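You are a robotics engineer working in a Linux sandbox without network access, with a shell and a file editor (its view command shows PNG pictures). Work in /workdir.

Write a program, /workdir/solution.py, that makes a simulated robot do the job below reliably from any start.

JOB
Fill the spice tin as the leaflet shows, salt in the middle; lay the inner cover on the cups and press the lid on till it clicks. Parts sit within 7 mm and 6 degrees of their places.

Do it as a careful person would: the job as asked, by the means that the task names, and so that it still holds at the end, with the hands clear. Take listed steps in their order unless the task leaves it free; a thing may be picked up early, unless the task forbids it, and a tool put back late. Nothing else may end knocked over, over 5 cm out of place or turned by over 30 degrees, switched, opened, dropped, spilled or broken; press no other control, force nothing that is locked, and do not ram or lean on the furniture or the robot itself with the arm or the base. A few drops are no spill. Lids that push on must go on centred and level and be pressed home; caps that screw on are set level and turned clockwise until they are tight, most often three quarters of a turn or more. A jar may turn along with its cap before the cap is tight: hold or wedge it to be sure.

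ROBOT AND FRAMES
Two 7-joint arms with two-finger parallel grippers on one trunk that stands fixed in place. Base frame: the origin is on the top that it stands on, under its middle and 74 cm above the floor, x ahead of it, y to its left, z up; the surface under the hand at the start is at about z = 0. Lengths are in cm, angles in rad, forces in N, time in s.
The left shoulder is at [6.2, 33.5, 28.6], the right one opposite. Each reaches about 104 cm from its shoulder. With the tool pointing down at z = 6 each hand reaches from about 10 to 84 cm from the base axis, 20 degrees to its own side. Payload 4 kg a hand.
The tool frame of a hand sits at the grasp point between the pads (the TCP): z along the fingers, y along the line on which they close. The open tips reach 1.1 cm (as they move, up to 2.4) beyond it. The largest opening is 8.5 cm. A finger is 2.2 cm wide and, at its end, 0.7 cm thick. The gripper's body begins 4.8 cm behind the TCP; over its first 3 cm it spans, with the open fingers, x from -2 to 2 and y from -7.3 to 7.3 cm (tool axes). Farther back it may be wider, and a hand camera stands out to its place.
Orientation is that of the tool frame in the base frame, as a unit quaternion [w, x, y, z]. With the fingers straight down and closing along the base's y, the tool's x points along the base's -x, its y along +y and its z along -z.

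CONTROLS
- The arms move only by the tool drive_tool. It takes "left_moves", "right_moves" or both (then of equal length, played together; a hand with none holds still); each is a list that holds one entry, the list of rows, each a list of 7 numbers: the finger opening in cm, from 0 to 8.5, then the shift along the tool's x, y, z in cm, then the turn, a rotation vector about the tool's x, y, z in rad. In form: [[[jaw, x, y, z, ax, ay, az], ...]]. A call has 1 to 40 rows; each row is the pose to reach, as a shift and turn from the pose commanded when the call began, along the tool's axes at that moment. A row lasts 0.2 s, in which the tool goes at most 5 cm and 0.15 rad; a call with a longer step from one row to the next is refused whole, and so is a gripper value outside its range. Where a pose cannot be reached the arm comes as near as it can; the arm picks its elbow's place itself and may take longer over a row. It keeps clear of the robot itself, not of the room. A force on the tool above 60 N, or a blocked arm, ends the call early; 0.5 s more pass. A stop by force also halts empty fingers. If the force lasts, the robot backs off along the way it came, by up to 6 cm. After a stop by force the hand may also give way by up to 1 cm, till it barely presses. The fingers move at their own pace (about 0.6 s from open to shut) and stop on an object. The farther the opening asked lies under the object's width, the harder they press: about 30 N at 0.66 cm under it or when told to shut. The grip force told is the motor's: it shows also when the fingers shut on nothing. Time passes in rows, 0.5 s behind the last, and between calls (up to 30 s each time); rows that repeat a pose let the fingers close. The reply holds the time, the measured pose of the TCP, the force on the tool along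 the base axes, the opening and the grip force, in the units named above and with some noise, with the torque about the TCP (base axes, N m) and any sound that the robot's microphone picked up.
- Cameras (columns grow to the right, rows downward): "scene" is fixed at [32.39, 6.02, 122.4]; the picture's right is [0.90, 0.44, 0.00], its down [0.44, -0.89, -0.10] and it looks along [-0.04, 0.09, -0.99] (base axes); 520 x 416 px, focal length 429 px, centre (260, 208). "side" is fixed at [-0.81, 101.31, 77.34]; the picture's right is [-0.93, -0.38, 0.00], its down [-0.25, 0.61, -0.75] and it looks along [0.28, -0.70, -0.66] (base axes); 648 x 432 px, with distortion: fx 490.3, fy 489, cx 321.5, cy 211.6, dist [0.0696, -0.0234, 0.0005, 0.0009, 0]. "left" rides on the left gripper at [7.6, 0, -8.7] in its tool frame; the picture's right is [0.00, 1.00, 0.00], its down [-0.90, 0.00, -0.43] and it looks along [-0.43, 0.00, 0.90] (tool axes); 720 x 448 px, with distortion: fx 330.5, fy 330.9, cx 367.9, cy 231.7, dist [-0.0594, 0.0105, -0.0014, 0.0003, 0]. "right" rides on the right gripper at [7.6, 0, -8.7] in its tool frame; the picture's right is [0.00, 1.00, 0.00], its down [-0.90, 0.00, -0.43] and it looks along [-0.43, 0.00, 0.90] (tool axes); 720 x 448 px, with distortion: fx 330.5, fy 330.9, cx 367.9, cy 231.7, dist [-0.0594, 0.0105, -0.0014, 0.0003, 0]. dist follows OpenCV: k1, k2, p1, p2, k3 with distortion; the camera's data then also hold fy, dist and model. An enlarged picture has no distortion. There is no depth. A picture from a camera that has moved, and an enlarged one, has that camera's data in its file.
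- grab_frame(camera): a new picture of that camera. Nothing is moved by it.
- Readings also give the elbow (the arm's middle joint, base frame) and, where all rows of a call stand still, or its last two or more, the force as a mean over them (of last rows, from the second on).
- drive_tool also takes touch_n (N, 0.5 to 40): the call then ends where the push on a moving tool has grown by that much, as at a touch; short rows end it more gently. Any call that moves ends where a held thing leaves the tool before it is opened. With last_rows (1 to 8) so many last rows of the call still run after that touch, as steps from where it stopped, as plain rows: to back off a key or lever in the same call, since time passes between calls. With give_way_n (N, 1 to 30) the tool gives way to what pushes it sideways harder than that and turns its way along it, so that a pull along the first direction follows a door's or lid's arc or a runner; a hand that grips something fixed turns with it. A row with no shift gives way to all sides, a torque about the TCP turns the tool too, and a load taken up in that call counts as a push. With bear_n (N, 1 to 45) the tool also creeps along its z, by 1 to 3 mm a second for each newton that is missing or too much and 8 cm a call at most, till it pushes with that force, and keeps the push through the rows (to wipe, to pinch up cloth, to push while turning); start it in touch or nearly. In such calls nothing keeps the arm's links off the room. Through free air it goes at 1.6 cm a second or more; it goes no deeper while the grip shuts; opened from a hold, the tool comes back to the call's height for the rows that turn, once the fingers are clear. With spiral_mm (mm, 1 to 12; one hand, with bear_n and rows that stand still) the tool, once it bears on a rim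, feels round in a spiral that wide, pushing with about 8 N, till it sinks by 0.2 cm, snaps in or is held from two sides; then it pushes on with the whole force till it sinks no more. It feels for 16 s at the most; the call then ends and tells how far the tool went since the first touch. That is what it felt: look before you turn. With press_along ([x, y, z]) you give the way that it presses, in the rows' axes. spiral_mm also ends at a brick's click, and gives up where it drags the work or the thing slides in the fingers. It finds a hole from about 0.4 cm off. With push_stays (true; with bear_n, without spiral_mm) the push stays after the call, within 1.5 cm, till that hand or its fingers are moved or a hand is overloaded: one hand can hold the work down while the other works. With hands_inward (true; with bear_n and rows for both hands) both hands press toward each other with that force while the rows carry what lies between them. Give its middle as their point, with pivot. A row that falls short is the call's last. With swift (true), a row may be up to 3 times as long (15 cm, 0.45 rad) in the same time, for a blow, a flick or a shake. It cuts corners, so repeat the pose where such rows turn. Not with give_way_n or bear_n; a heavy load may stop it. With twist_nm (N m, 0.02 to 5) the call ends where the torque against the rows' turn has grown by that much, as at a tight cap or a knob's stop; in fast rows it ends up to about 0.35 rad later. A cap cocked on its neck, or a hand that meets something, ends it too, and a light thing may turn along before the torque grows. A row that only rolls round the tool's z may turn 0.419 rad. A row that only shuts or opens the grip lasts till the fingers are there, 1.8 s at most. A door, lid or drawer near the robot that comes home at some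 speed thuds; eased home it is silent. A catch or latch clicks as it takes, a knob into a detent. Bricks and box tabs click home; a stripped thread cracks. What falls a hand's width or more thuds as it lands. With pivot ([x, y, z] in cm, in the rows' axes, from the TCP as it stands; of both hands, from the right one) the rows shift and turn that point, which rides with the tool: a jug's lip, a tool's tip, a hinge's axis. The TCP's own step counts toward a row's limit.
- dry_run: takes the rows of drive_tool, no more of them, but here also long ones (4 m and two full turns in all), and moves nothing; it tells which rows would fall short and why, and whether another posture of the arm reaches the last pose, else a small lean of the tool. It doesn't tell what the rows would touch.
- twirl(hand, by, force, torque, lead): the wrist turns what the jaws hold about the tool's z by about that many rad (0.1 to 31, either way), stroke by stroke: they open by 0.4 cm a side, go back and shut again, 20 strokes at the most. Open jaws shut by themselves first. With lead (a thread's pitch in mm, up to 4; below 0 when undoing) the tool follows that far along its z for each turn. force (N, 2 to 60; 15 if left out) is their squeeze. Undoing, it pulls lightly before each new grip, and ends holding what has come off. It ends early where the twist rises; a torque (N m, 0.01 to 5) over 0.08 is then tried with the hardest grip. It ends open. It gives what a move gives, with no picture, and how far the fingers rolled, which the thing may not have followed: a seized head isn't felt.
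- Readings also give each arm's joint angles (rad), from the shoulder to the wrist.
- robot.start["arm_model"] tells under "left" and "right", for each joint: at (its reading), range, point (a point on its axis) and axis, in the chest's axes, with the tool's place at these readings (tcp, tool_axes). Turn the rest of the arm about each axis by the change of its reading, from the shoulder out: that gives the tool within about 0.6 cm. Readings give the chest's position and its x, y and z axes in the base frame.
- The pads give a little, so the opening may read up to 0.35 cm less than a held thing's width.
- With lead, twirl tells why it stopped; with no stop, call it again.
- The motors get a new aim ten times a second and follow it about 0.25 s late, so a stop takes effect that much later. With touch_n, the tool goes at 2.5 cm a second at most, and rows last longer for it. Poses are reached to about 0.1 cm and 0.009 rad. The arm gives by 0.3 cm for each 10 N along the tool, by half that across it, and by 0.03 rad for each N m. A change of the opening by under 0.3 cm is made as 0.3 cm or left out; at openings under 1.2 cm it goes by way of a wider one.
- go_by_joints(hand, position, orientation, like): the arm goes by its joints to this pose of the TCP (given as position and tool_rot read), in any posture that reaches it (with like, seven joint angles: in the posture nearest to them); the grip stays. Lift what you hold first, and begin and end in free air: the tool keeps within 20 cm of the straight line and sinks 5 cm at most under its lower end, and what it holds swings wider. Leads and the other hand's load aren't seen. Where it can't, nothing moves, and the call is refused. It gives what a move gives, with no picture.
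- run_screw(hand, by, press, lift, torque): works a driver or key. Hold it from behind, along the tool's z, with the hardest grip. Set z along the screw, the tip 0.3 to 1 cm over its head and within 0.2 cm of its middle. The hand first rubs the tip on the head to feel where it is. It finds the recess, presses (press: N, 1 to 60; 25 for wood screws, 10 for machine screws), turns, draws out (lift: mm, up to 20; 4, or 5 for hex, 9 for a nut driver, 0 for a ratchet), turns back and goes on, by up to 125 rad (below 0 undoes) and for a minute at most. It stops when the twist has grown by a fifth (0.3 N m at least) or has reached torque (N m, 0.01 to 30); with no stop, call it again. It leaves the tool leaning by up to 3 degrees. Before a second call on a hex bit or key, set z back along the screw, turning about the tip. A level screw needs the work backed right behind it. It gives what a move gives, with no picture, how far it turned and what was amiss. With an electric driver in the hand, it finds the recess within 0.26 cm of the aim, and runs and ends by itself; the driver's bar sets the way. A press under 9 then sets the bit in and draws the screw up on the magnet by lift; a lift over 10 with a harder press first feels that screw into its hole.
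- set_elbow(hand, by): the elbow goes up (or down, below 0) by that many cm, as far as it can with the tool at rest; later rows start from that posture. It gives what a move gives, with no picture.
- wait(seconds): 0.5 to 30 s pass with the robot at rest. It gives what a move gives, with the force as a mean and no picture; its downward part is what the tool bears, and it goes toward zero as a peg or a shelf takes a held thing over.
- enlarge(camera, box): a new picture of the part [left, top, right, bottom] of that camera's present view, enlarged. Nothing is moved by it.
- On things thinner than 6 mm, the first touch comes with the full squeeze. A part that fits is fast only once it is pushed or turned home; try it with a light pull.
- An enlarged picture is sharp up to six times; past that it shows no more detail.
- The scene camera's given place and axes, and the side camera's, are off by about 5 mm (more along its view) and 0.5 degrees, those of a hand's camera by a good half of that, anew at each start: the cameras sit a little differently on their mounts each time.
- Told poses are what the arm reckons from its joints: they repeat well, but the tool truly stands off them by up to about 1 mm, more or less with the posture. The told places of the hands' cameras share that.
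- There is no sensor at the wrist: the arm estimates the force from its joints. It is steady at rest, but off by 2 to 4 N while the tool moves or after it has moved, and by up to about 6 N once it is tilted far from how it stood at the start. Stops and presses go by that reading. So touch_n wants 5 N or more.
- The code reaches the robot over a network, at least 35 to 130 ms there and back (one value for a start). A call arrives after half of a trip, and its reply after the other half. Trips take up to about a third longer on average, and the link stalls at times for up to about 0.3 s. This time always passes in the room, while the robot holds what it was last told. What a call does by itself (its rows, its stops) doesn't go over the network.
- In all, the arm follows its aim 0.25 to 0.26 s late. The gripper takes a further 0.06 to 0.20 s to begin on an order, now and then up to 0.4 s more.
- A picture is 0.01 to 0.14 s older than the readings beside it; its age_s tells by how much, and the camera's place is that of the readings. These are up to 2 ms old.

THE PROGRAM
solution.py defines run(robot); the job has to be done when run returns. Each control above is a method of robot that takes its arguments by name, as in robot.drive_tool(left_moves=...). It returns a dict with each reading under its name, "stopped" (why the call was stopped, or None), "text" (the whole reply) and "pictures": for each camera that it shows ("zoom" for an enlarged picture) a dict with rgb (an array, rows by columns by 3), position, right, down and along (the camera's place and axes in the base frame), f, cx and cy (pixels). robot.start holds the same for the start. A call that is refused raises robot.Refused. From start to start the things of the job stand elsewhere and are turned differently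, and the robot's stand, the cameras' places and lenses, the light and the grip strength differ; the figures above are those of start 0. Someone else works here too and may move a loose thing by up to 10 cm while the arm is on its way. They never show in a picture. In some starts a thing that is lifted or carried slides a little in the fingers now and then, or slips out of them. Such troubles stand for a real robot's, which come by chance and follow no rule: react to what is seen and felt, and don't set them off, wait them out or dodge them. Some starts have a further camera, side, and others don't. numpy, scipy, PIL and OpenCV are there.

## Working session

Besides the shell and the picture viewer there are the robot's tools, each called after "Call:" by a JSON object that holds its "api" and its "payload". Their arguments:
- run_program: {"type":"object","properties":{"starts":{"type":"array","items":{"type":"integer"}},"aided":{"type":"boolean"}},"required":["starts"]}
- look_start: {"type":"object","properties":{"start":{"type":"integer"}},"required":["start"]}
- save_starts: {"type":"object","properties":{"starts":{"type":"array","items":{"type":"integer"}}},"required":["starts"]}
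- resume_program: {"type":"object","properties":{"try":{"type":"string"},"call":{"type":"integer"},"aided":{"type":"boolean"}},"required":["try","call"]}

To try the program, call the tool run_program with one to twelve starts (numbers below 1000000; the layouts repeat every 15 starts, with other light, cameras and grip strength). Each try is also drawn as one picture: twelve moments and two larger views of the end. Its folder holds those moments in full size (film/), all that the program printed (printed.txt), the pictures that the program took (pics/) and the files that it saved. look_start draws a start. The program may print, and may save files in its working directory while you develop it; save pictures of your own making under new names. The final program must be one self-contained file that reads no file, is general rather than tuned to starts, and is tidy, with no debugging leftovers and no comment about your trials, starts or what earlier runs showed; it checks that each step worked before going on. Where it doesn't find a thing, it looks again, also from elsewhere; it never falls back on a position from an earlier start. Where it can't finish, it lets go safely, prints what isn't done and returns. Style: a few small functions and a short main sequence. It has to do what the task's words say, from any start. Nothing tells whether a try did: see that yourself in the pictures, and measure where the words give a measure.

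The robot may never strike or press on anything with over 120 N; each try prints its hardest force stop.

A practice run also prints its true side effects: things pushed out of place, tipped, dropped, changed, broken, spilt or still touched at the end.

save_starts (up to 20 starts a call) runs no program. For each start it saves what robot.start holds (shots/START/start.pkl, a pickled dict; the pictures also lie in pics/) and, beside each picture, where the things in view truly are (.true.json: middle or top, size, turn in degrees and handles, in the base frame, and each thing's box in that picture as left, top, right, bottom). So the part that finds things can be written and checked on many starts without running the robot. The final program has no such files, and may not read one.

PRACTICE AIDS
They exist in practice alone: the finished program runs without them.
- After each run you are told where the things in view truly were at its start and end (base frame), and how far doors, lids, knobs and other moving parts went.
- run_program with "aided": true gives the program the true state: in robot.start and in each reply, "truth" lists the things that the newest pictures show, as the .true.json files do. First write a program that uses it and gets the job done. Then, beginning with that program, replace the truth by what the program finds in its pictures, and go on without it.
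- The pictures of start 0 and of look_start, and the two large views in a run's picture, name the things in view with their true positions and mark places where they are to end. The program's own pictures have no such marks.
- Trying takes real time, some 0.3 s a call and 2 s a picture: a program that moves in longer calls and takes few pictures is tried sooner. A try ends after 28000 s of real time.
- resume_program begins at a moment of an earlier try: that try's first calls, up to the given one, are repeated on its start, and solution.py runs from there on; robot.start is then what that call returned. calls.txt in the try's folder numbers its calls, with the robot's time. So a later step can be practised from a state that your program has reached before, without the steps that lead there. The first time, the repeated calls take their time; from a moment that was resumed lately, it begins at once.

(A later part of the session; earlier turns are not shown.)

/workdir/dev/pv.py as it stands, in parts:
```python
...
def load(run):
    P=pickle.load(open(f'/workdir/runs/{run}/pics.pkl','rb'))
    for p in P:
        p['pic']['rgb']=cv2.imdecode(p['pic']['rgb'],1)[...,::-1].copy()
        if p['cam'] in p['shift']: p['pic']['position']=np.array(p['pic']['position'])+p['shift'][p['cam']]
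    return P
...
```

View /workdir/runs/019_start3/pics/000_scene.png

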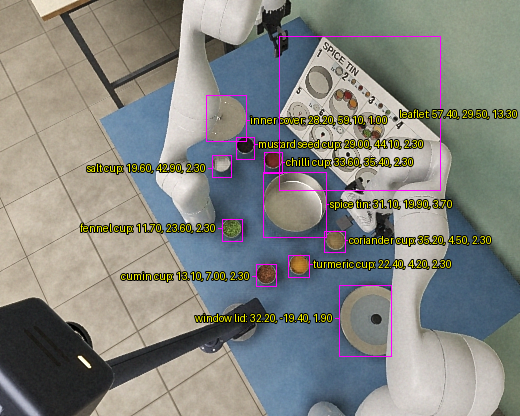

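View /workdir/runs/019_start3/pics/000_side.png

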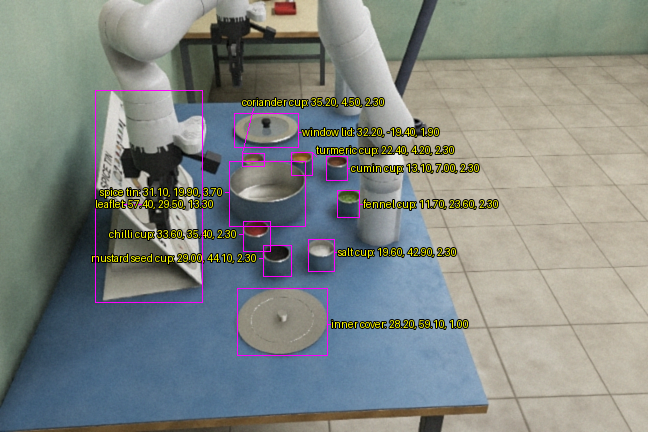

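```bash
cd /workdir; ls dev; ls runs/016_start1; python3 - <<'E'
import json,glob
for s in range(15):
    T={}
    for f in glob.glob(f'shots/{s}/pics/*.true.json'):
        for t in json.load(open(f))['things']: T[t['name']]=t
    print(s, {k:(T[k]['centre'][:2],T[k]['yaw']) for k in ('spice tin','leaflet') if k in T})
E
grep -l leaflet -r runs/00[1-5]*/ 2>/dev/null | head; ls runs | head -20
```

```text
__pycache__
col1.py
col2.py
cols.pkl
det1.py
dets.pkl
ev1.py
ev2.py
ev3.py
fit1.py
fits.pkl
lg.py
lib.py
m.py
m1.png
m2.png
main.py
main_v1.py
mapv.py
mont.py
part1.py
part2.py
plot.py
polar.py
proto.py
pv.py
scenes1.png
scenes2.png
two.py
vis0.py
wrap.py
calls.txt
film
film.png
log.txt
pics
pics.pkl
printed.txt
solution.py
0 {'spice tin': ([27.7, 20.7], -94.0), 'leaflet': ([60.8, 31.1], -93.0)}
1 {'spice tin': ([31.0, 19.9], -88.0), 'leaflet': ([56.5, 13.4], -101.0)}
2 {'spice tin': ([30.9, 19.6], -97.0), 'leaflet': ([57.4, 31.7], -97.0)}
3 {'spice tin': ([31.1, 19.9], -83.0), 'leaflet': ([57.4, 29.5], -81.0)}
4 {'spice tin': ([31.3, 19.4], -89.0), 'leaflet': ([55.3, 24.1], -82.0)}
5 {'spice tin': ([23.7, 12.6], -137.0), 'leaflet': ([46.1, -0.9], -139.0)}
6 {'spice tin': ([29.8, 19.1], -92.0), 'leaflet': ([62.3, 14.1], -91.0)}
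7 {'spice tin': ([33.4, 20.0], -92.0), 'leaflet': ([60.9, 21.7], -95.0)}
8 {'spice tin': ([31.2, 19.4], -91.0), 'leaflet': ([54.1, 22.9], -92.0)}
9 {'spice tin': ([31.6, 19.6], -92.0), 'leaflet': ([57.6, 30.8], -78.0)}
10 {'spice tin': ([33.2, 20.9], -87.0), 'leaflet': ([59.1, 13.2], -91.0)}
11 {'spice tin': ([34.9, 20.8], -87.0), 'leaflet': ([56.3, 20.9], -90.0)}
12 {'spice tin': ([32.1, 20.9], -88.0), 'leaflet': ([57.1, 19.6], -78.0)}
13 {'spice tin': ([28.6, 20.9], -91.0), 'leaflet': ([58.7, 18.4], -97.0)}
14 {'spice tin': ([31.5, 19.8], -91.0), 'leaflet': ([53.6, 14.8], -91.0)}
runs/002_start0/printed.txt
runs/003_start0/printed.txt
002_start0
003_start0
004_start0
005_start0
006_start5
007_start0
008_start1
008_start11
008_start2
008_start3
008_start4
008_start5
009_start11
009_start2
009_start3
009_start7
009_start8
009_start9
010_start0
012_start0
```

```bash
cd /workdir; ls -la runs/002_start0/pics runs/003_start0/pics | head -60; head -c 1500 runs/002_start0/printed.txt
```

```text
runs/002_start0/pics:
total 5252
drwxr-xr-x 2 agent agent   4096 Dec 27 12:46 .
drwxr-xr-x 4 agent agent   4096 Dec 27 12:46 ..
-rw-r--r-- 1 agent agent    270 Jan  1  1970 000_left.json
-rw-r--r-- 1 agent agent 414069 Jan  1  1970 000_left.png
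-rw-r--r-- 1 agent agent    270 Jan  1  1970 000_right.json
-rw-r--r-- 1 agent agent 490711 Jan  1  1970 000_right.png
-rw-r--r-- 1 agent agent    192 Jan  1  1970 000_scene.json
-rw-r--r-- 1 agent agent 314258 Jan  1  1970 000_scene.png
-rw-r--r-- 1 agent agent    272 Jan  1  1970 000_side.json
-rw-r--r-- 1 agent agent 409800 Jan  1  1970 000_side.png
-rw-r--r-- 1 agent agent    192 Jan  1  1970 001_zoom.json
-rw-r--r-- 1 agent agent 297288 Jan  1  1970 001_zoom.png
-rw-r--r-- 1 agent agent    195 Jan  1  1970 002_zoom.json
-rw-r--r-- 1 agent agent 435368 Jan  1  1970 002_zoom.png
-rw-r--r-- 1 agent agent    191 Jan  1  1970 003_zoom.json
-rw-r--r-- 1 agent agent 435460 Jan  1  1970 003_zoom.png
-rw-r--r-- 1 agent agent    188 Jan  1  1970 004_zoom.json
-rw-r--r-- 1 agent agent 531939 Jan  1  1970 004_zoom.png
-rw-r--r-- 1 agent agent    189 Jan  1  1970 005_zoom.json
-rw-r--r-- 1 agent agent 457551 Jan  1  1970 005_zoom.png
-rw-r--r-- 1 agent agent    189 Jan  1  1970 006_zoom.json
-rw-r--r-- 1 agent agent 370596 Jan  1  1970 006_zoom.png
-rw-r--r-- 1 agent agent    195 Jan  1  1970 007_zoom.json
-rw-r--r-- 1 agent agent 393801 Jan  1  1970 007_zoom.png
-rw-r--r-- 1 agent agent    194 Jan  1  1970 008_zoom.json
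-rw-r--r-- 1 agent agent 369155 Jan  1  1970 008_zoom.png
-rw-r--r-- 1 agent agent    196 Jan  1  1970 009_zoom.json
-rw-r--r-- 1 agent agent 366945 Jan  1  1970 009_zoom.png

runs/003_start0/pics:
total 2360
drwxr-xr-x 2 agent agent   4096 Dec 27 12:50 .
drwxr-xr-x 4 agent agent   4096 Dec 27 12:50 ..
-rw-r--r-- 1 agent agent    270 Jan  1  1970 000_left.json
-rw-r--r-- 1 agent agent 414069 Jan  1  1970 000_left.png
-rw-r--r-- 1 agent agent    270 Jan  1  1970 000_right.json
-rw-r--r-- 1 agent agent 490711 Jan  1  1970 000_right.png
-rw-r--r-- 1 agent agent    192 Jan  1  1970 000_scene.json
-rw-r--r-- 1 agent agent 314258 Jan  1  1970 000_scene.png
-rw-r--r-- 1 agent agent    272 Jan  1  1970 000_side.json
-rw-r--r-- 1 agent agent 409800 Jan  1  1970 000_side.png
-rw-r--r-- 1 agent agent    273 Jan  1  1970 012_left.json
-rw-r--r-- 1 agent agent 443879 Jan  1  1970 012_left.png
-rw-r--r-- 1 agent agent    193 Jan  1  1970 013_zoom.json
-rw-r--r-- 1 agent agent 298168 Jan  1  1970 013_zoom.png
[{'name': 'spice tin', 'centre': [27.7, 20.7, 3.7], 'size': [18.3, 18.3, 7.4], 'yaw': -94.0, 'tilt': 0, 'foot_top_z': [0.0, 7.4]}, {'name': 'salt cup', 'centre': [18.2, 43.4, 2.3], 'size': [5.7, 5.7, 4.5], 'yaw': -93.0, 'tilt': 0, 'foot_top_z': [0.0, 4.5]}, {'name': 'turmeric cup', 'centre': [22.4, 4.3, 2.3], 'size': [5.7, 5.7, 4.5], 'yaw': -98.0, 'tilt': 0, 'foot_top_z': [0.0, 4.5]}, {'name': 'chilli cup', 'centre': [32.8, 36.4, 2.3], 'size': [5.7, 5.7, 4.5], 'yaw': -85.0, 'tilt': 0, 'foot_top_z': [0.0, 4.5]}, {'name': 'coriander cup', 'centre': [36.1, 3.3, 2.3], 'size': [5.7, 5.7, 4.5], 'yaw': -89.0, 'tilt': 0, 'foot_top_z': [0.0, 4.5]}, {'name': 'mustard seed cup', 'centre': [41.1, 41.5, 2.3], 'size': [5.7, 5.7, 4.5], 'yaw': -110.0, 'tilt': 0, 'foot_top_z': [0.0, 4.5]}, {'name':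 'fennel cup', 'centre': [23.8, 35.3, 2.3], 'size': [5.7, 5.7, 4.5], 'yaw': -83.0, 'tilt': 0, 'foot_top_z': [0.0, 4.5]}, {'name': 'cumin cup', 'centre': [17.5, -4.3, 2.3], 'size': [5.7, 5.7, 4.5], 'yaw': -95.0, 'tilt': 0, 'foot_top_z': [0.0, 4.5]}, {'name': 'inner cover', 'centre': [33.6, 62.0, 1.0], 'size': [17.3, 17.3, 1.9], 'yaw': -77.0, 'tilt': 0, 'foot_top_z': [0.0, 1.9]}, {'name': 'window lid', 'centre': [34.3, -23.3, 1.9], 'size': [19.2, 19.2, 3.8], 'yaw': -109.0, 'tilt': 0, 'foot_top_z': [0.0, 3.8]}, {'name': 'leaflet', 'centre': [60.8, 31.1, 13.3], 'size': [42.0, 19.3, 26.5], 'yaw': -93.0, 'tilt': 0, 'foot_top_z': [0.0, 26.5]}]
{'position': array([ 32.39,   6.02, 122.4 ]), 'right': array([0
```

View /workdir/runs/003_start0/pics/012_left.png

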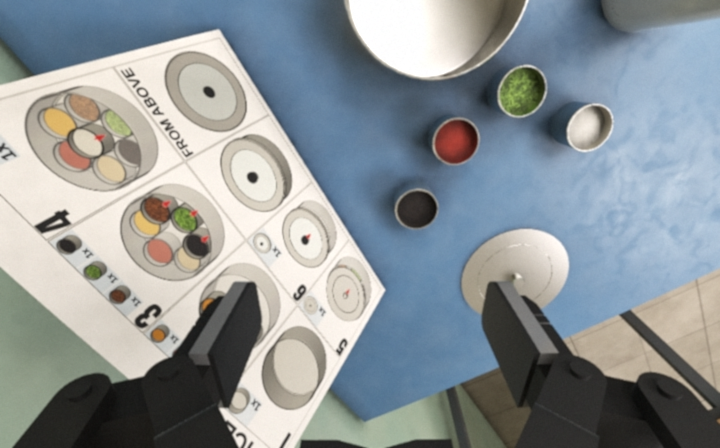

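View /workdir/runs/003_start0/pics/013_zoom.png

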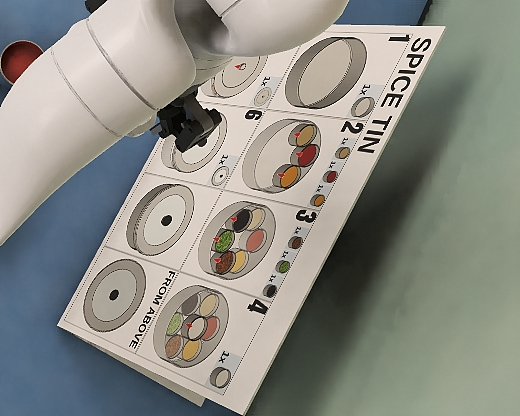

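View /workdir/runs/016_start1/film.png

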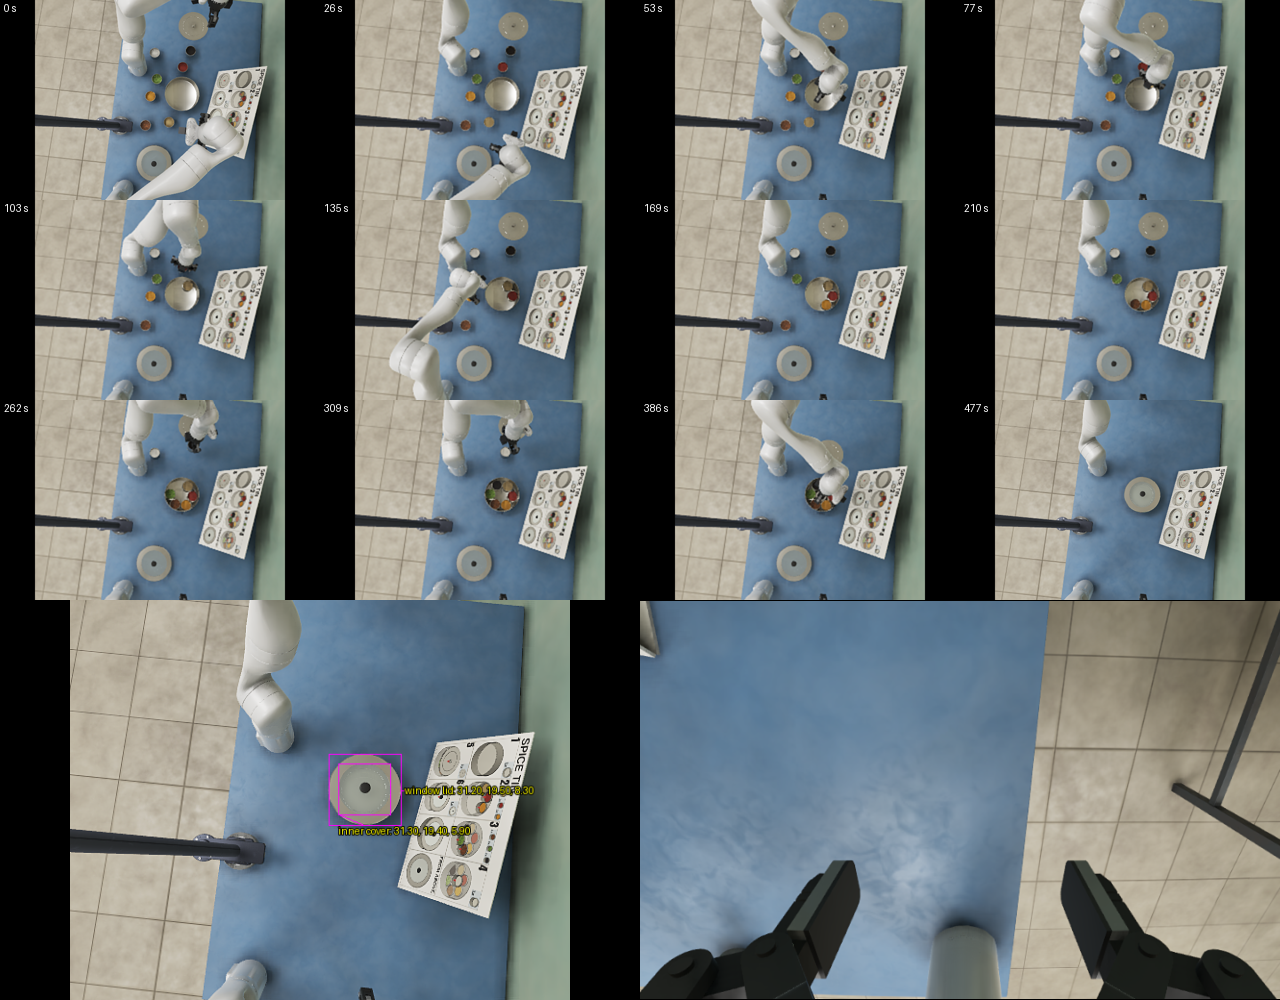

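```bash
cd /workdir; tail -40 solution.py; cat runs/018_start1/printed.txt | cut -c1-300 | tail -40; grep -n "CAL\|calibrate" runs/016_start2/log.txt | cut -c1-200 | head -40; cat dev/two.py
```

```text
import numpy as np
def run(robot):
    def show(r, tag):
        t = [x for x in robot.grab_frame(camera="left").get("truth", []) if "lid" in x["name"]]
        extra = [l[:40] for l in r["text"].split("\n") if not l.startswith(("clock", "left", "right", "chest"))]
        print(tag, r["left_position"], r["left_wrist_force"], r["left_grip_width"], [(x["centre"], x["foot_top_z"]) for x in t], extra)
    r = robot.drive_tool(left_moves=[[[1.75,0,0,0.1*k,0,0,0] for k in range(1,4)]], touch_n=6); show(r, "near")
    r = robot.drive_tool(left_moves=[[[1.75,0,0,0.1*k,0,0,0] for k in range(1,30)]], touch_n=25); show(r, "press")
    r = robot.drive_tool(left_moves=[[[3.3,0,0,0,0,0,0]]*3]); show(r, "open")
    r = robot.drive_tool(left_moves=[[[3.3,0,0,-2,0,0,0]]*3]); show(r, "up")
near [31.23, 19.48, 10.82] [2.1, 0.6, -0.6] 2.77 [([31.2, 19.5, 8.4], [6.4, 10.3])] []
press [31.21, 19.51, 10.61] [1.3, 0.9, 1.4] 2.77 [([31.1, 19.5, 8.1], [6.2, 10.0])] ['heard: snap', 'stopped in row 12 (left hand): the force']
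open [31.21, 19.51, 10.6] [1.9, 0.7, 0.2] 3.34 [([31.1, 19.5, 8.1], [6.2, 10.0])] []
up [31.16, 19.53, 12.59] [2.2, -0.3, -1.3] 3.34 [([31.1, 19.5, 8.1], [6.2, 10.0])] []
5:  26.4 #8 calibrate<calibrate right [ 33.06 -10.02  18.6    1.3    0.01] w 8.51 gf 0.1 F [ 1.9 -2.7  0. ] q [ 0.8  0.3  0.2  2.  -0.1  0.9  0.7] 
6:  29.9 #9 calibrate<calibrate right [31.25 19.66 17.07  2.62  0.  ] w 8.51 gf 0.0 F [ 1.6 -2.3  0.8] q [ 1.1  0.8 -0.1  1.2  0.1  1.2  1.4] 
7:  29.9 #10 pic 1 right calibrate<calibrate
8:  29.9    FIT calibrate<calibrate tin [30.89 19.46] dr 0.21 q 0.88 moved 0.10 err [-0.01 -0.14]
9:  29.9 TROUBLE calibrate<calibrate the tin is not where it was
10:  34.2 #12 park<find<calibrate<calibrate right [ 33.3  -11.48  18.81   1.31   0.01] w 8.51 gf 0.0 F [ 0.6 -1.5  1.2] q [ 0.8  0.2  0.2  2.  -0.1  0.9  0.7] 
11:  37.7 #13 park<find<calibrate<calibrate right [ 34.02 -33.02  19.99   0.     0.  ] w 8.51 gf 0.0 F [ 1.  -2.1  1.9] q [ 0.5  0.1  0.5  2.2 -0.1  0.9  0.1] 
12:  43.1 #15 find<calibrate<calibrate left [32.44 18.65 20.12 -0.5  -0.  ] w 8.51 gf 0.0 F [-1.   0.   0.9] q [ 0.2  0.1 -0.3  2.1  0.1  0.9 -0.1] 
13:  43.1 #16 pic 2 scene find<calibrate<calibrate
14:  43.1 #17 pic 3 left find<calibrate<calibrate
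15:  50.8 #19 park<calibrate<calibrate left [15.6  67.69 19.92  1.3  -0.  ] w 8.51 gf 0.1 F [ 0.6 -0.7  0. ] q [-0.8  0.3  0.6  2.  -0.2  1.   0.2] 
16:  54.5 #21 calibrate<calibrate right [ 33.45 -10.2   18.71   1.31   0.01] w 8.51 gf 0.0 F [ 0.8 -1.5  1.3] q [ 0.8  0.3  0.2  2.  -0.   0.9  0.7] 
17:  57.9 #22 calibrate<calibrate right [31.04 19.27 17.12  2.61  0.  ] w 8.51 gf 0.1 F [ 0.2 -2.1  1.4] q [ 1.   0.8 -0.2  1.2  0.1  1.2  1.4] 
18:  57.9 #23 pic 4 right calibrate<calibrate
19:  57.9    FIT calibrate<calibrate tin [30.89 19.45] dr 0.21 q 0.87 moved 0.15 err [-0.01 -0.15]
20:  57.9 TROUBLE calibrate<calibrate the tin is not where it was
21:  62.4 #25 park<find<calibrate<calibrate right [33.58 -8.85 18.32  1.3  -0.  ] w 8.51 gf 0.1 F [1.3 0.7 0.7] q [ 0.8  0.3  0.2  2.  -0.1  0.9  0.7] 
22:  65.9 #26 park<find<calibrate<calibrate right [ 33.92 -33.    20.08   0.    -0.  ] w 8.51 gf 0.1 F [ 0.4 -1.1  1. ] q [ 0.5  0.1  0.6  2.2 -0.   0.9  0.1] 
23:  71.0 #28 find<calibrate<calibrate left [32.4  18.64 20.21 -0.5   0.  ] w 8.51 gf 0.0 F [ 0.3 -1.  -1.2] q [ 0.2  0.1 -0.3  2.1  0.1  0.9 -0.1] 
24:  71.0 #29 pic 5 scene find<calibrate<calibrate
25:  71.0 #30 pic 6 left find<calibrate<calibrate
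26:  79.0 #32 park<calibrate<calibrate left [15.51 67.75 19.81  1.3   0.01] w 8.51 gf 0.1 F [ 1.4 -0.3  0.2] q [-0.8  0.3  0.6  2.  -0.2  1.   0.2] 
27:  82.8 #34 calibrate<calibrate right [ 32.92 -10.52  19.01   1.31  -0.  ] w 8.51 gf 0.1 F [ 0.5 -1.6  2.5] q [ 0.8  0.2  0.2  2.  -0.1  0.9  0.7] 
28:  86.4 #35 calibrate<calibrate right [30.96 19.29 16.94  2.62  0.01] w 8.51 gf 0.0 F [ 1.6 -2.3  2.8] q [ 1.1  0.8 -0.1  1.2  0.1  1.2  1.4] 
29:  86.4 #36 pic 7 right calibrate<calibrate
30:  86.4    FIT calibrate<calibrate tin [30.9  19.47] dr 0.21 q 0.84 moved 0.14 err [ 0.   -0.13]
31:  86.4 TROUBLE calibrate<calibrate the tin is not where it was
32:  90.7 #38 park<find<calibrate<calibrate right [32.88 -6.57 18.65  1.31 -0.  ] w 8.51 gf 0.1 F [ 1.3 -2.1  1.5] q [ 0.9  0.3  0.2  1.9 -0.1  0.9  0.6] 
33:  94.1 #39 park<find<calibrate<calibrate right [ 33.87 -33.06  20.11  -0.    -0.  ] w 8.51 gf 0.0 F [ 1.8 -0.5  0.6] q [ 0.6  0.1  0.6  2.2 -0.1  0.9  0.1] 
34:  99.2 #41 find<calibrate<calibrate left [32.28 18.61 19.97 -0.5  -0.  ] w 8.51 gf 0.0 F [-0.9  1.2 -0.2] q [ 0.2  0.1 -0.3  2.1  0.1  0.9 -0.1] 
35:  99.2 #42 pic 8 scene find<calibrate<calibrate
36:  99.2 #43 pic 9 left find<calibrate<calibrate
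37: 107.0 #45 park<calibrate<calibrate left [15.69 67.71 20.07  1.3  -0.  ] w 8.51 gf 0.1 F [ 0.3 -0.4 -0.6] q [-0.9  0.3  0.5  2.  -0.2  1.   0.2] 
38: 111.0 #47 calibrate<calibrate right [ 33.75 -11.93  18.97   1.33   0.  ] w 8.51 gf 0.1 F [ 1.3 -2.1  0.3] q [ 0.8  0.2  0.2  2.  -0.1  0.9  0.8] 
39: 114.8 #48 calibrate<calibrate right [31.   19.23 17.02  2.62 -0.  ] w 8.51 gf 0.0 F [ 0.3 -3.2  1.6] q [ 1.1  0.8 -0.1  1.2  0.1  1.2  1.5] 
40: 114.8 #49 pic 10 right calibrate<calibrate
41: 114.8    FIT calibrate<calibrate tin [30.96 19.45] dr 0.22 q 0.87 moved 0.18 err [ 0.06 -0.15]
42: 114.8 TROUBLE calibrate<calibrate the tin is not where it was
43: 119.3 #51 park<find<calibrate<calibrate right [ 32.53 -10.98  18.34   1.31  -0.01] w 8.51 gf 0.1 F [ 1.6 -0.7  1.4] q [ 0.9  0.2  0.2  2.  -0.1  0.9  0.7] 
44: 122.7 #52 park<find<calibrate<calibrate right [ 33.9  -32.88  20.13  -0.    -0.  ] w 8.51 gf 0.1 F [-0.1 -1.5  0.7] q [ 0.6  0.1  0.6  2.2 -0.   0.9  0.1] 
import pickle,sys,numpy as np,cv2,collections
import main; from main import *
np.set_printoptions(suppress=True,precision=2,linewidth=170,floatmode='fixed',sign=' ')
tab=collections.defaultdict(list)
for s in (2,3,4,7,8,9):
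    D=pickle.load(open(f'../runs/017_start{s}/two.pkl','rb'))
    for d in D: d['pic']['rgb']=cv2.imdecode(d['pic']['rgb'],1)[...,::-1].copy(); d['pic']['position']=np.array(d['pic']['position'])
    for side in ('right','left'):
        def solve(name,z,shift):
            E=[d for d in D if d['side']==side and d['name']==name and d['z']==z]
            if len(E)<3: return None
            A,b,dr,q=[],[],[],[]
            for d in E:
                pic={**d['pic'],'position':d['pic']['position']+d['R']@shift}; sh=SHAPES[name]
                c,r,qq=fit_circle(pic,sh,np.array(d['true'][:2]),sh.edge_z)
                A.append(np.c_[np.eye(2),-d['R'][:2,:2]]); b.append(c); dr.append(r-sh.edge_radius); q.append(qq)
            x,res,*_=np.linalg.lstsq(np.vstack(A),np.concatenate(b),rcond=None)
            return x[2:],np.mean(dr),np.sqrt(res[0]/2),np.mean(q),x[:2]-E[0]['true'][:2]
        sh=np.zeros(3)
        if solve('tin',17,sh) is None: continue
        for k in range(3):
            o=solve('tin',17,sh); sh=sh+np.r_[o[0],o[1]*18.3/9]
        print(s,side,'shift',sh)
        for name,z in sorted({(d['name'],d['z']) for d in D if d['side']==side}):
            o=solve(name,z,sh)
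            if o: tab[name,z].append(np.r_[-o[0],o[1:4],o[4]])
for k,v in sorted(tab.items()):
    v=np.array(v); print(f'{k[0]:10}{k[1]:5} n{len(v):3} bias(tool x,y),dr,res,q,fk mean',v.mean(0),'sd',v.std(0))
```

```bash
cd /workdir; cut -c1-230 runs/016_start5/log.txt | head -150
```

```text
  14.4 #2 park<survey right [-16.44 -16.33  19.96   2.5   -0.  ] w 8.51 gf 0.2 F [ 0.8  1.8 -1. ] q [ 2.3  0.1 -0.2  2.2  0.   0.9 -0. ] 
  19.5 #4 park<survey left [25.42 63.3  19.94  1.    0.  ] w 8.51 gf 0.1 F [ 0.2 -0.1  1.6] q [-0.5  0.3  0.6  2.  -0.2  1.   0.2] 
  19.5 #5 pic 0 scene survey
  25.9 #7 calibrate<calibrate right [  2.25 -13.99  14.65  -2.22   0.  ] w 8.51 gf 0.2 F [ 0.9 -0.3 -2.5] q [ 1.6  0.  -0.1  2.5  0.   0.6  2.3] 
  29.9 #8 calibrate<calibrate right [24.14 12.39 17.05  2.88  0.  ] w 8.51 gf 0.0 F [0.6 1.2 0.2] q [ 1.5  0.6  0.4  1.6 -0.3  1.1  1.9] 
  29.9 #9 pic 1 right calibrate<calibrate
  29.9    FIT calibrate<calibrate tin [23.59 12.64] dr -0.14 q 0.96 moved 0.17 err [-0.11  0.04]
  29.9    FIT calibrate<calibrate tin [23.59 12.65] dr -0.14 q 0.96 moved 0.00 err [-0.11  0.05]
  34.8 #11 calibrate<calibrate right [23.81 12.51 16.95  1.32 -0.01] w 8.51 gf 0.0 F [2.6 2.1 0. ] q [ 1.7  0.7  0.8  1.6 -0.5  1.1  0.6] 
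  38.8 #12 calibrate<calibrate right [23.59 12.66 17.02 -0.27 -0.  ] w 8.51 gf 0.0 F [ 2.8  1.2 -1.2] q [ 1.9  0.8  1.2  1.6 -0.8  1.3 -0.8] 
  38.8 #13 pic 2 right calibrate<calibrate
  38.8    FIT calibrate<calibrate tin [23.82 12.6 ] dr -0.10 q 0.87 moved 0.09 err [0.12 0.  ]
  38.8    FIT calibrate<calibrate tin [23.82 12.61] dr -0.10 q 0.90 moved 0.00 err [0.12 0.01]
  38.8 CAL right [-0.03  0.01 -0.24]
  45.7 #15 park<calibrate<calibrate right [  0.77 -14.55  14.72   0.69   0.  ] w 8.51 gf 0.1 F [ 1.5  1.4 -0.6] q [ 3.1  0.8  2.1  2.5 -0.7  1.2  0.2] 
  49.9 #16 park<calibrate<calibrate right [-11.17 -14.33  14.46   2.49  -0.  ] w 8.51 gf 0.0 F [ 0.8  2.  -0.8] q [ 3.1  1.5  2.4  2.4 -0.9  2.   2. ] 
  49.9 TROUBLE park<calibrate<calibrate the right hand did not get where it was sent
  49.9 DRY park<calibrate<calibrate right hand would fall short: row 3, 4, 5, 6, 7, 8, 9, 10, 11, 12, 13, 14, 15, 16, 17, 18, 19, 20, 21, 22, 23, 24, 25, 26 (row 3: joint 1, 6 at its end (1 is at the shoulder); short by 0.5 cm and
  49.9 DRY park<calibrate<calibrate right hand would fall short: row 2, 3, 4, 5, 6, 7, 8, 9, 10, 11, 12, 13, 14, 15, 16, 17, 18, 19, 20, 21, 22, 23, 24, 25, 26 (row 2: joint 1, 6 at its end (1 is at the shoulder); short by 0.3 cm 
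  49.9 DRY park<calibrate<calibrate right hand would fall short: row 3, 4, 5, 6, 7, 8, 9, 10, 11, 12, 13, 14, 15, 16, 17, 18, 19, 20, 21, 22, 23, 24, 25, 26 (row 3: joint 1, 6 at its end (1 is at the shoulder); short by 0.6 cm and
  49.9 DRY park<calibrate<calibrate right hand would fall short: row 4, 5, 6, 7, 8, 9, 10, 11, 12, 13, 14, 15, 16, 17, 18, 19, 20, 21, 22, 23, 24, 25, 26 (row 4: joint 1, 6 at its end (1 is at the shoulder); short by 0.4 cm and 0.
  49.9 TROUBLE park<calibrate<calibrate the right hand finds no way
  49.9 DRY park<calibrate<calibrate right hand would fall short: row 3, 4, 5, 6, 7, 8, 9, 10, 11, 12, 13, 14, 15, 16, 17, 18, 19, 20, 21, 22, 23, 24, 25, 26 (row 3: joint 1, 6 at its end (1 is at the shoulder); short by 0.5 cm and
  49.9 DRY park<calibrate<calibrate right hand would fall short: row 2, 3, 4, 5, 6, 7, 8, 9, 10, 11, 12, 13, 14, 15, 16, 17, 18, 19, 20, 21, 22, 23, 24, 25, 26 (row 2: joint 1, 6 at its end (1 is at the shoulder); short by 0.3 cm 
  49.9 DRY park<calibrate<calibrate right hand would fall short: row 3, 4, 5, 6, 7, 8, 9, 10, 11, 12, 13, 14, 15, 16, 17, 18, 19, 20, 21, 22, 23, 24, 25, 26 (row 3: joint 1, 6 at its end (1 is at the shoulder); short by 0.6 cm and
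  49.9 DRY park<calibrate<calibrate right hand would fall short: row 4, 5, 6, 7, 8, 9, 10, 11, 12, 13, 14, 15, 16, 17, 18, 19, 20, 21, 22, 23, 24, 25, 26 (row 4: joint 1, 6 at its end (1 is at the shoulder); short by 0.4 cm and 0.
  49.9 TROUBLE park<calibrate<calibrate the right hand finds no way
  49.9 DRY park<calibrate<calibrate right hand would fall short: row 3, 4, 5, 6, 7, 8, 9, 10, 11, 12, 13, 14, 15, 16, 17, 18, 19, 20, 21, 22, 23, 24, 25, 26 (row 3: joint 1, 6 at its end (1 is at the shoulder); short by 0.5 cm and
  49.9 DRY park<calibrate<calibrate right hand would fall short: row 2, 3, 4, 5, 6, 7, 8, 9, 10, 11, 12, 13, 14, 15, 16, 17, 18, 19, 20, 21, 22, 23, 24, 25, 26 (row 2: joint 1, 6 at its end (1 is at the shoulder); short by 0.3 cm 
  49.9 DRY park<calibrate<calibrate right hand would fall short: row 3, 4, 5, 6, 7, 8, 9, 10, 11, 12, 13, 14, 15, 16, 17, 18, 19, 20, 21, 22, 23, 24, 25, 26 (row 3: joint 1, 6 at its end (1 is at the shoulder); short by 0.6 cm and
  49.9 DRY park<calibrate<calibrate right hand would fall short: row 4, 5, 6, 7, 8, 9, 10, 11, 12, 13, 14, 15, 16, 17, 18, 19, 20, 21, 22, 23, 24, 25, 26 (row 4: joint 1, 6 at its end (1 is at the shoulder); short by 0.4 cm and 0.
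  49.9 TROUBLE park<calibrate<calibrate the right hand finds no way
  49.9 DRY park<calibrate<calibrate right hand would fall short: row 3, 4, 5, 6, 7, 8, 9, 10, 11, 12, 13, 14, 15, 16, 17, 18, 19, 20, 21, 22, 23, 24, 25, 26 (row 3: joint 1, 6 at its end (1 is at the shoulder); short by 0.5 cm and
  49.9 DRY park<calibrate<calibrate right hand would fall short: row 2, 3, 4, 5, 6, 7, 8, 9, 10, 11, 12, 13, 14, 15, 16, 17, 18, 19, 20, 21, 22, 23, 24, 25, 26 (row 2: joint 1, 6 at its end (1 is at the shoulder); short by 0.3 cm 
  49.9 DRY park<calibrate<calibrate right hand would fall short: row 3, 4, 5, 6, 7, 8, 9, 10, 11, 12, 13, 14, 15, 16, 17, 18, 19, 20, 21, 22, 23, 24, 25, 26 (row 3: joint 1, 6 at its end (1 is at the shoulder); short by 0.6 cm and
  49.9 DRY park<calibrate<calibrate right hand would fall short: row 4, 5, 6, 7, 8, 9, 10, 11, 12, 13, 14, 15, 16, 17, 18, 19, 20, 21, 22, 23, 24, 25, 26 (row 4: joint 1, 6 at its end (1 is at the shoulder); short by 0.4 cm and 0.
  49.9 TROUBLE park<calibrate<calibrate the right hand finds no way
  49.9 DRY park<calibrate<calibrate right hand would fall short: row 3, 4, 5, 6, 7, 8, 9, 10, 11, 12, 13, 14, 15, 16, 17, 18, 19, 20, 21, 22, 23, 24, 25, 26 (row 3: joint 1, 6 at its end (1 is at the shoulder); short by 0.5 cm and
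  49.9 DRY park<calibrate<calibrate right hand would fall short: row 2, 3, 4, 5, 6, 7, 8, 9, 10, 11, 12, 13, 14, 15, 16, 17, 18, 19, 20, 21, 22, 23, 24, 25, 26 (row 2: joint 1, 6 at its end (1 is at the shoulder); short by 0.3 cm 
  49.9 DRY park<calibrate<calibrate right hand would fall short: row 3, 4, 5, 6, 7, 8, 9, 10, 11, 12, 13, 14, 15, 16, 17, 18, 19, 20, 21, 22, 23, 24, 25, 26 (row 3: joint 1, 6 at its end (1 is at the shoulder); short by 0.6 cm and
  49.9 DRY park<calibrate<calibrate right hand would fall short: row 4, 5, 6, 7, 8, 9, 10, 11, 12, 13, 14, 15, 16, 17, 18, 19, 20, 21, 22, 23, 24, 25, 26 (row 4: joint 1, 6 at its end (1 is at the shoulder); short by 0.4 cm and 0.
  49.9 TROUBLE park<calibrate<calibrate the right hand finds no way
  49.9 DRY park<calibrate<calibrate right hand would fall short: row 3, 4, 5, 6, 7, 8, 9, 10, 11, 12, 13, 14, 15, 16, 17, 18, 19, 20, 21, 22, 23, 24, 25, 26 (row 3: joint 1, 6 at its end (1 is at the shoulder); short by 0.5 cm and
  49.9 DRY park<calibrate<calibrate right hand would fall short: row 2, 3, 4, 5, 6, 7, 8, 9, 10, 11, 12, 13, 14, 15, 16, 17, 18, 19, 20, 21, 22, 23, 24, 25, 26 (row 2: joint 1, 6 at its end (1 is at the shoulder); short by 0.3 cm 
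  49.9 DRY park<calibrate<calibrate right hand would fall short: row 3, 4, 5, 6, 7, 8, 9, 10, 11, 12, 13, 14, 15, 16, 17, 18, 19, 20, 21, 22, 23, 24, 25, 26 (row 3: joint 1, 6 at its end (1 is at the shoulder); short by 0.6 cm and
  49.9 DRY park<calibrate<calibrate right hand would fall short: row 4, 5, 6, 7, 8, 9, 10, 11, 12, 13, 14, 15, 16, 17, 18, 19, 20, 21, 22, 23, 24, 25, 26 (row 4: joint 1, 6 at its end (1 is at the shoulder); short by 0.4 cm and 0.
  49.9 TROUBLE park<calibrate<calibrate the right hand finds no way
  49.9 DRY park<calibrate<calibrate right hand would fall short: row 3, 4, 5, 6, 7, 8, 9, 10, 11, 12, 13, 14, 15, 16, 17, 18, 19, 20, 21, 22, 23, 24, 25, 26 (row 3: joint 1, 6 at its end (1 is at the shoulder); short by 0.5 cm and
  49.9 DRY park<calibrate<calibrate right hand would fall short: row 2, 3, 4, 5, 6, 7, 8, 9, 10, 11, 12, 13, 14, 15, 16, 17, 18, 19, 20, 21, 22, 23, 24, 25, 26 (row 2: joint 1, 6 at its end (1 is at the shoulder); short by 0.3 cm 
  49.9 DRY park<calibrate<calibrate right hand would fall short: row 3, 4, 5, 6, 7, 8, 9, 10, 11, 12, 13, 14, 15, 16, 17, 18, 19, 20, 21, 22, 23, 24, 25, 26 (row 3: joint 1, 6 at its end (1 is at the shoulder); short by 0.5 cm and
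  49.9 DRY park<calibrate<calibrate right hand would fall short: row 4, 5, 6, 7, 8, 9, 10, 11, 12, 13, 14, 15, 16, 17, 18, 19, 20, 21, 22, 23, 24, 25, 26 (row 4: joint 1, 6 at its end (1 is at the shoulder); short by 0.4 cm and 0.
  49.9 TROUBLE park<calibrate<calibrate the right hand finds no way
  49.9 DRY park right hand would fall short: row 3, 4, 5, 6, 7, 8, 9, 10, 11, 12, 13, 14, 15, 16, 17, 18, 19, 20, 21, 22, 23, 24, 25, 26 (row 3: joint 1, 6 at its end (1 is at the shoulder); short by 0.5 cm and 0.0 rad; another po
  49.9 DRY park right hand would fall short: row 2, 3, 4, 5, 6, 7, 8, 9, 10, 11, 12, 13, 14, 15, 16, 17, 18, 19, 20, 21, 22, 23, 24, 25, 26 (row 2: joint 1, 6 at its end (1 is at the shoulder); short by 0.3 cm and 0.0 rad; another
  49.9 DRY park right hand would fall short: row 3, 4, 5, 6, 7, 8, 9, 10, 11, 12, 13, 14, 15, 16, 17, 18, 19, 20, 21, 22, 23, 24, 25, 26 (row 3: joint 1, 6 at its end (1 is at the shoulder); short by 0.5 cm and 0.0 rad; another po
  49.9 DRY park right hand would fall short: row 4, 5, 6, 7, 8, 9, 10, 11, 12, 13, 14, 15, 16, 17, 18, 19, 20, 21, 22, 23, 24, 25, 26 (row 4: joint 1, 6 at its end (1 is at the shoulder); short by 0.4 cm and 0.0 rad; another postu
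  49.9 TROUBLE park the right hand finds no way
```

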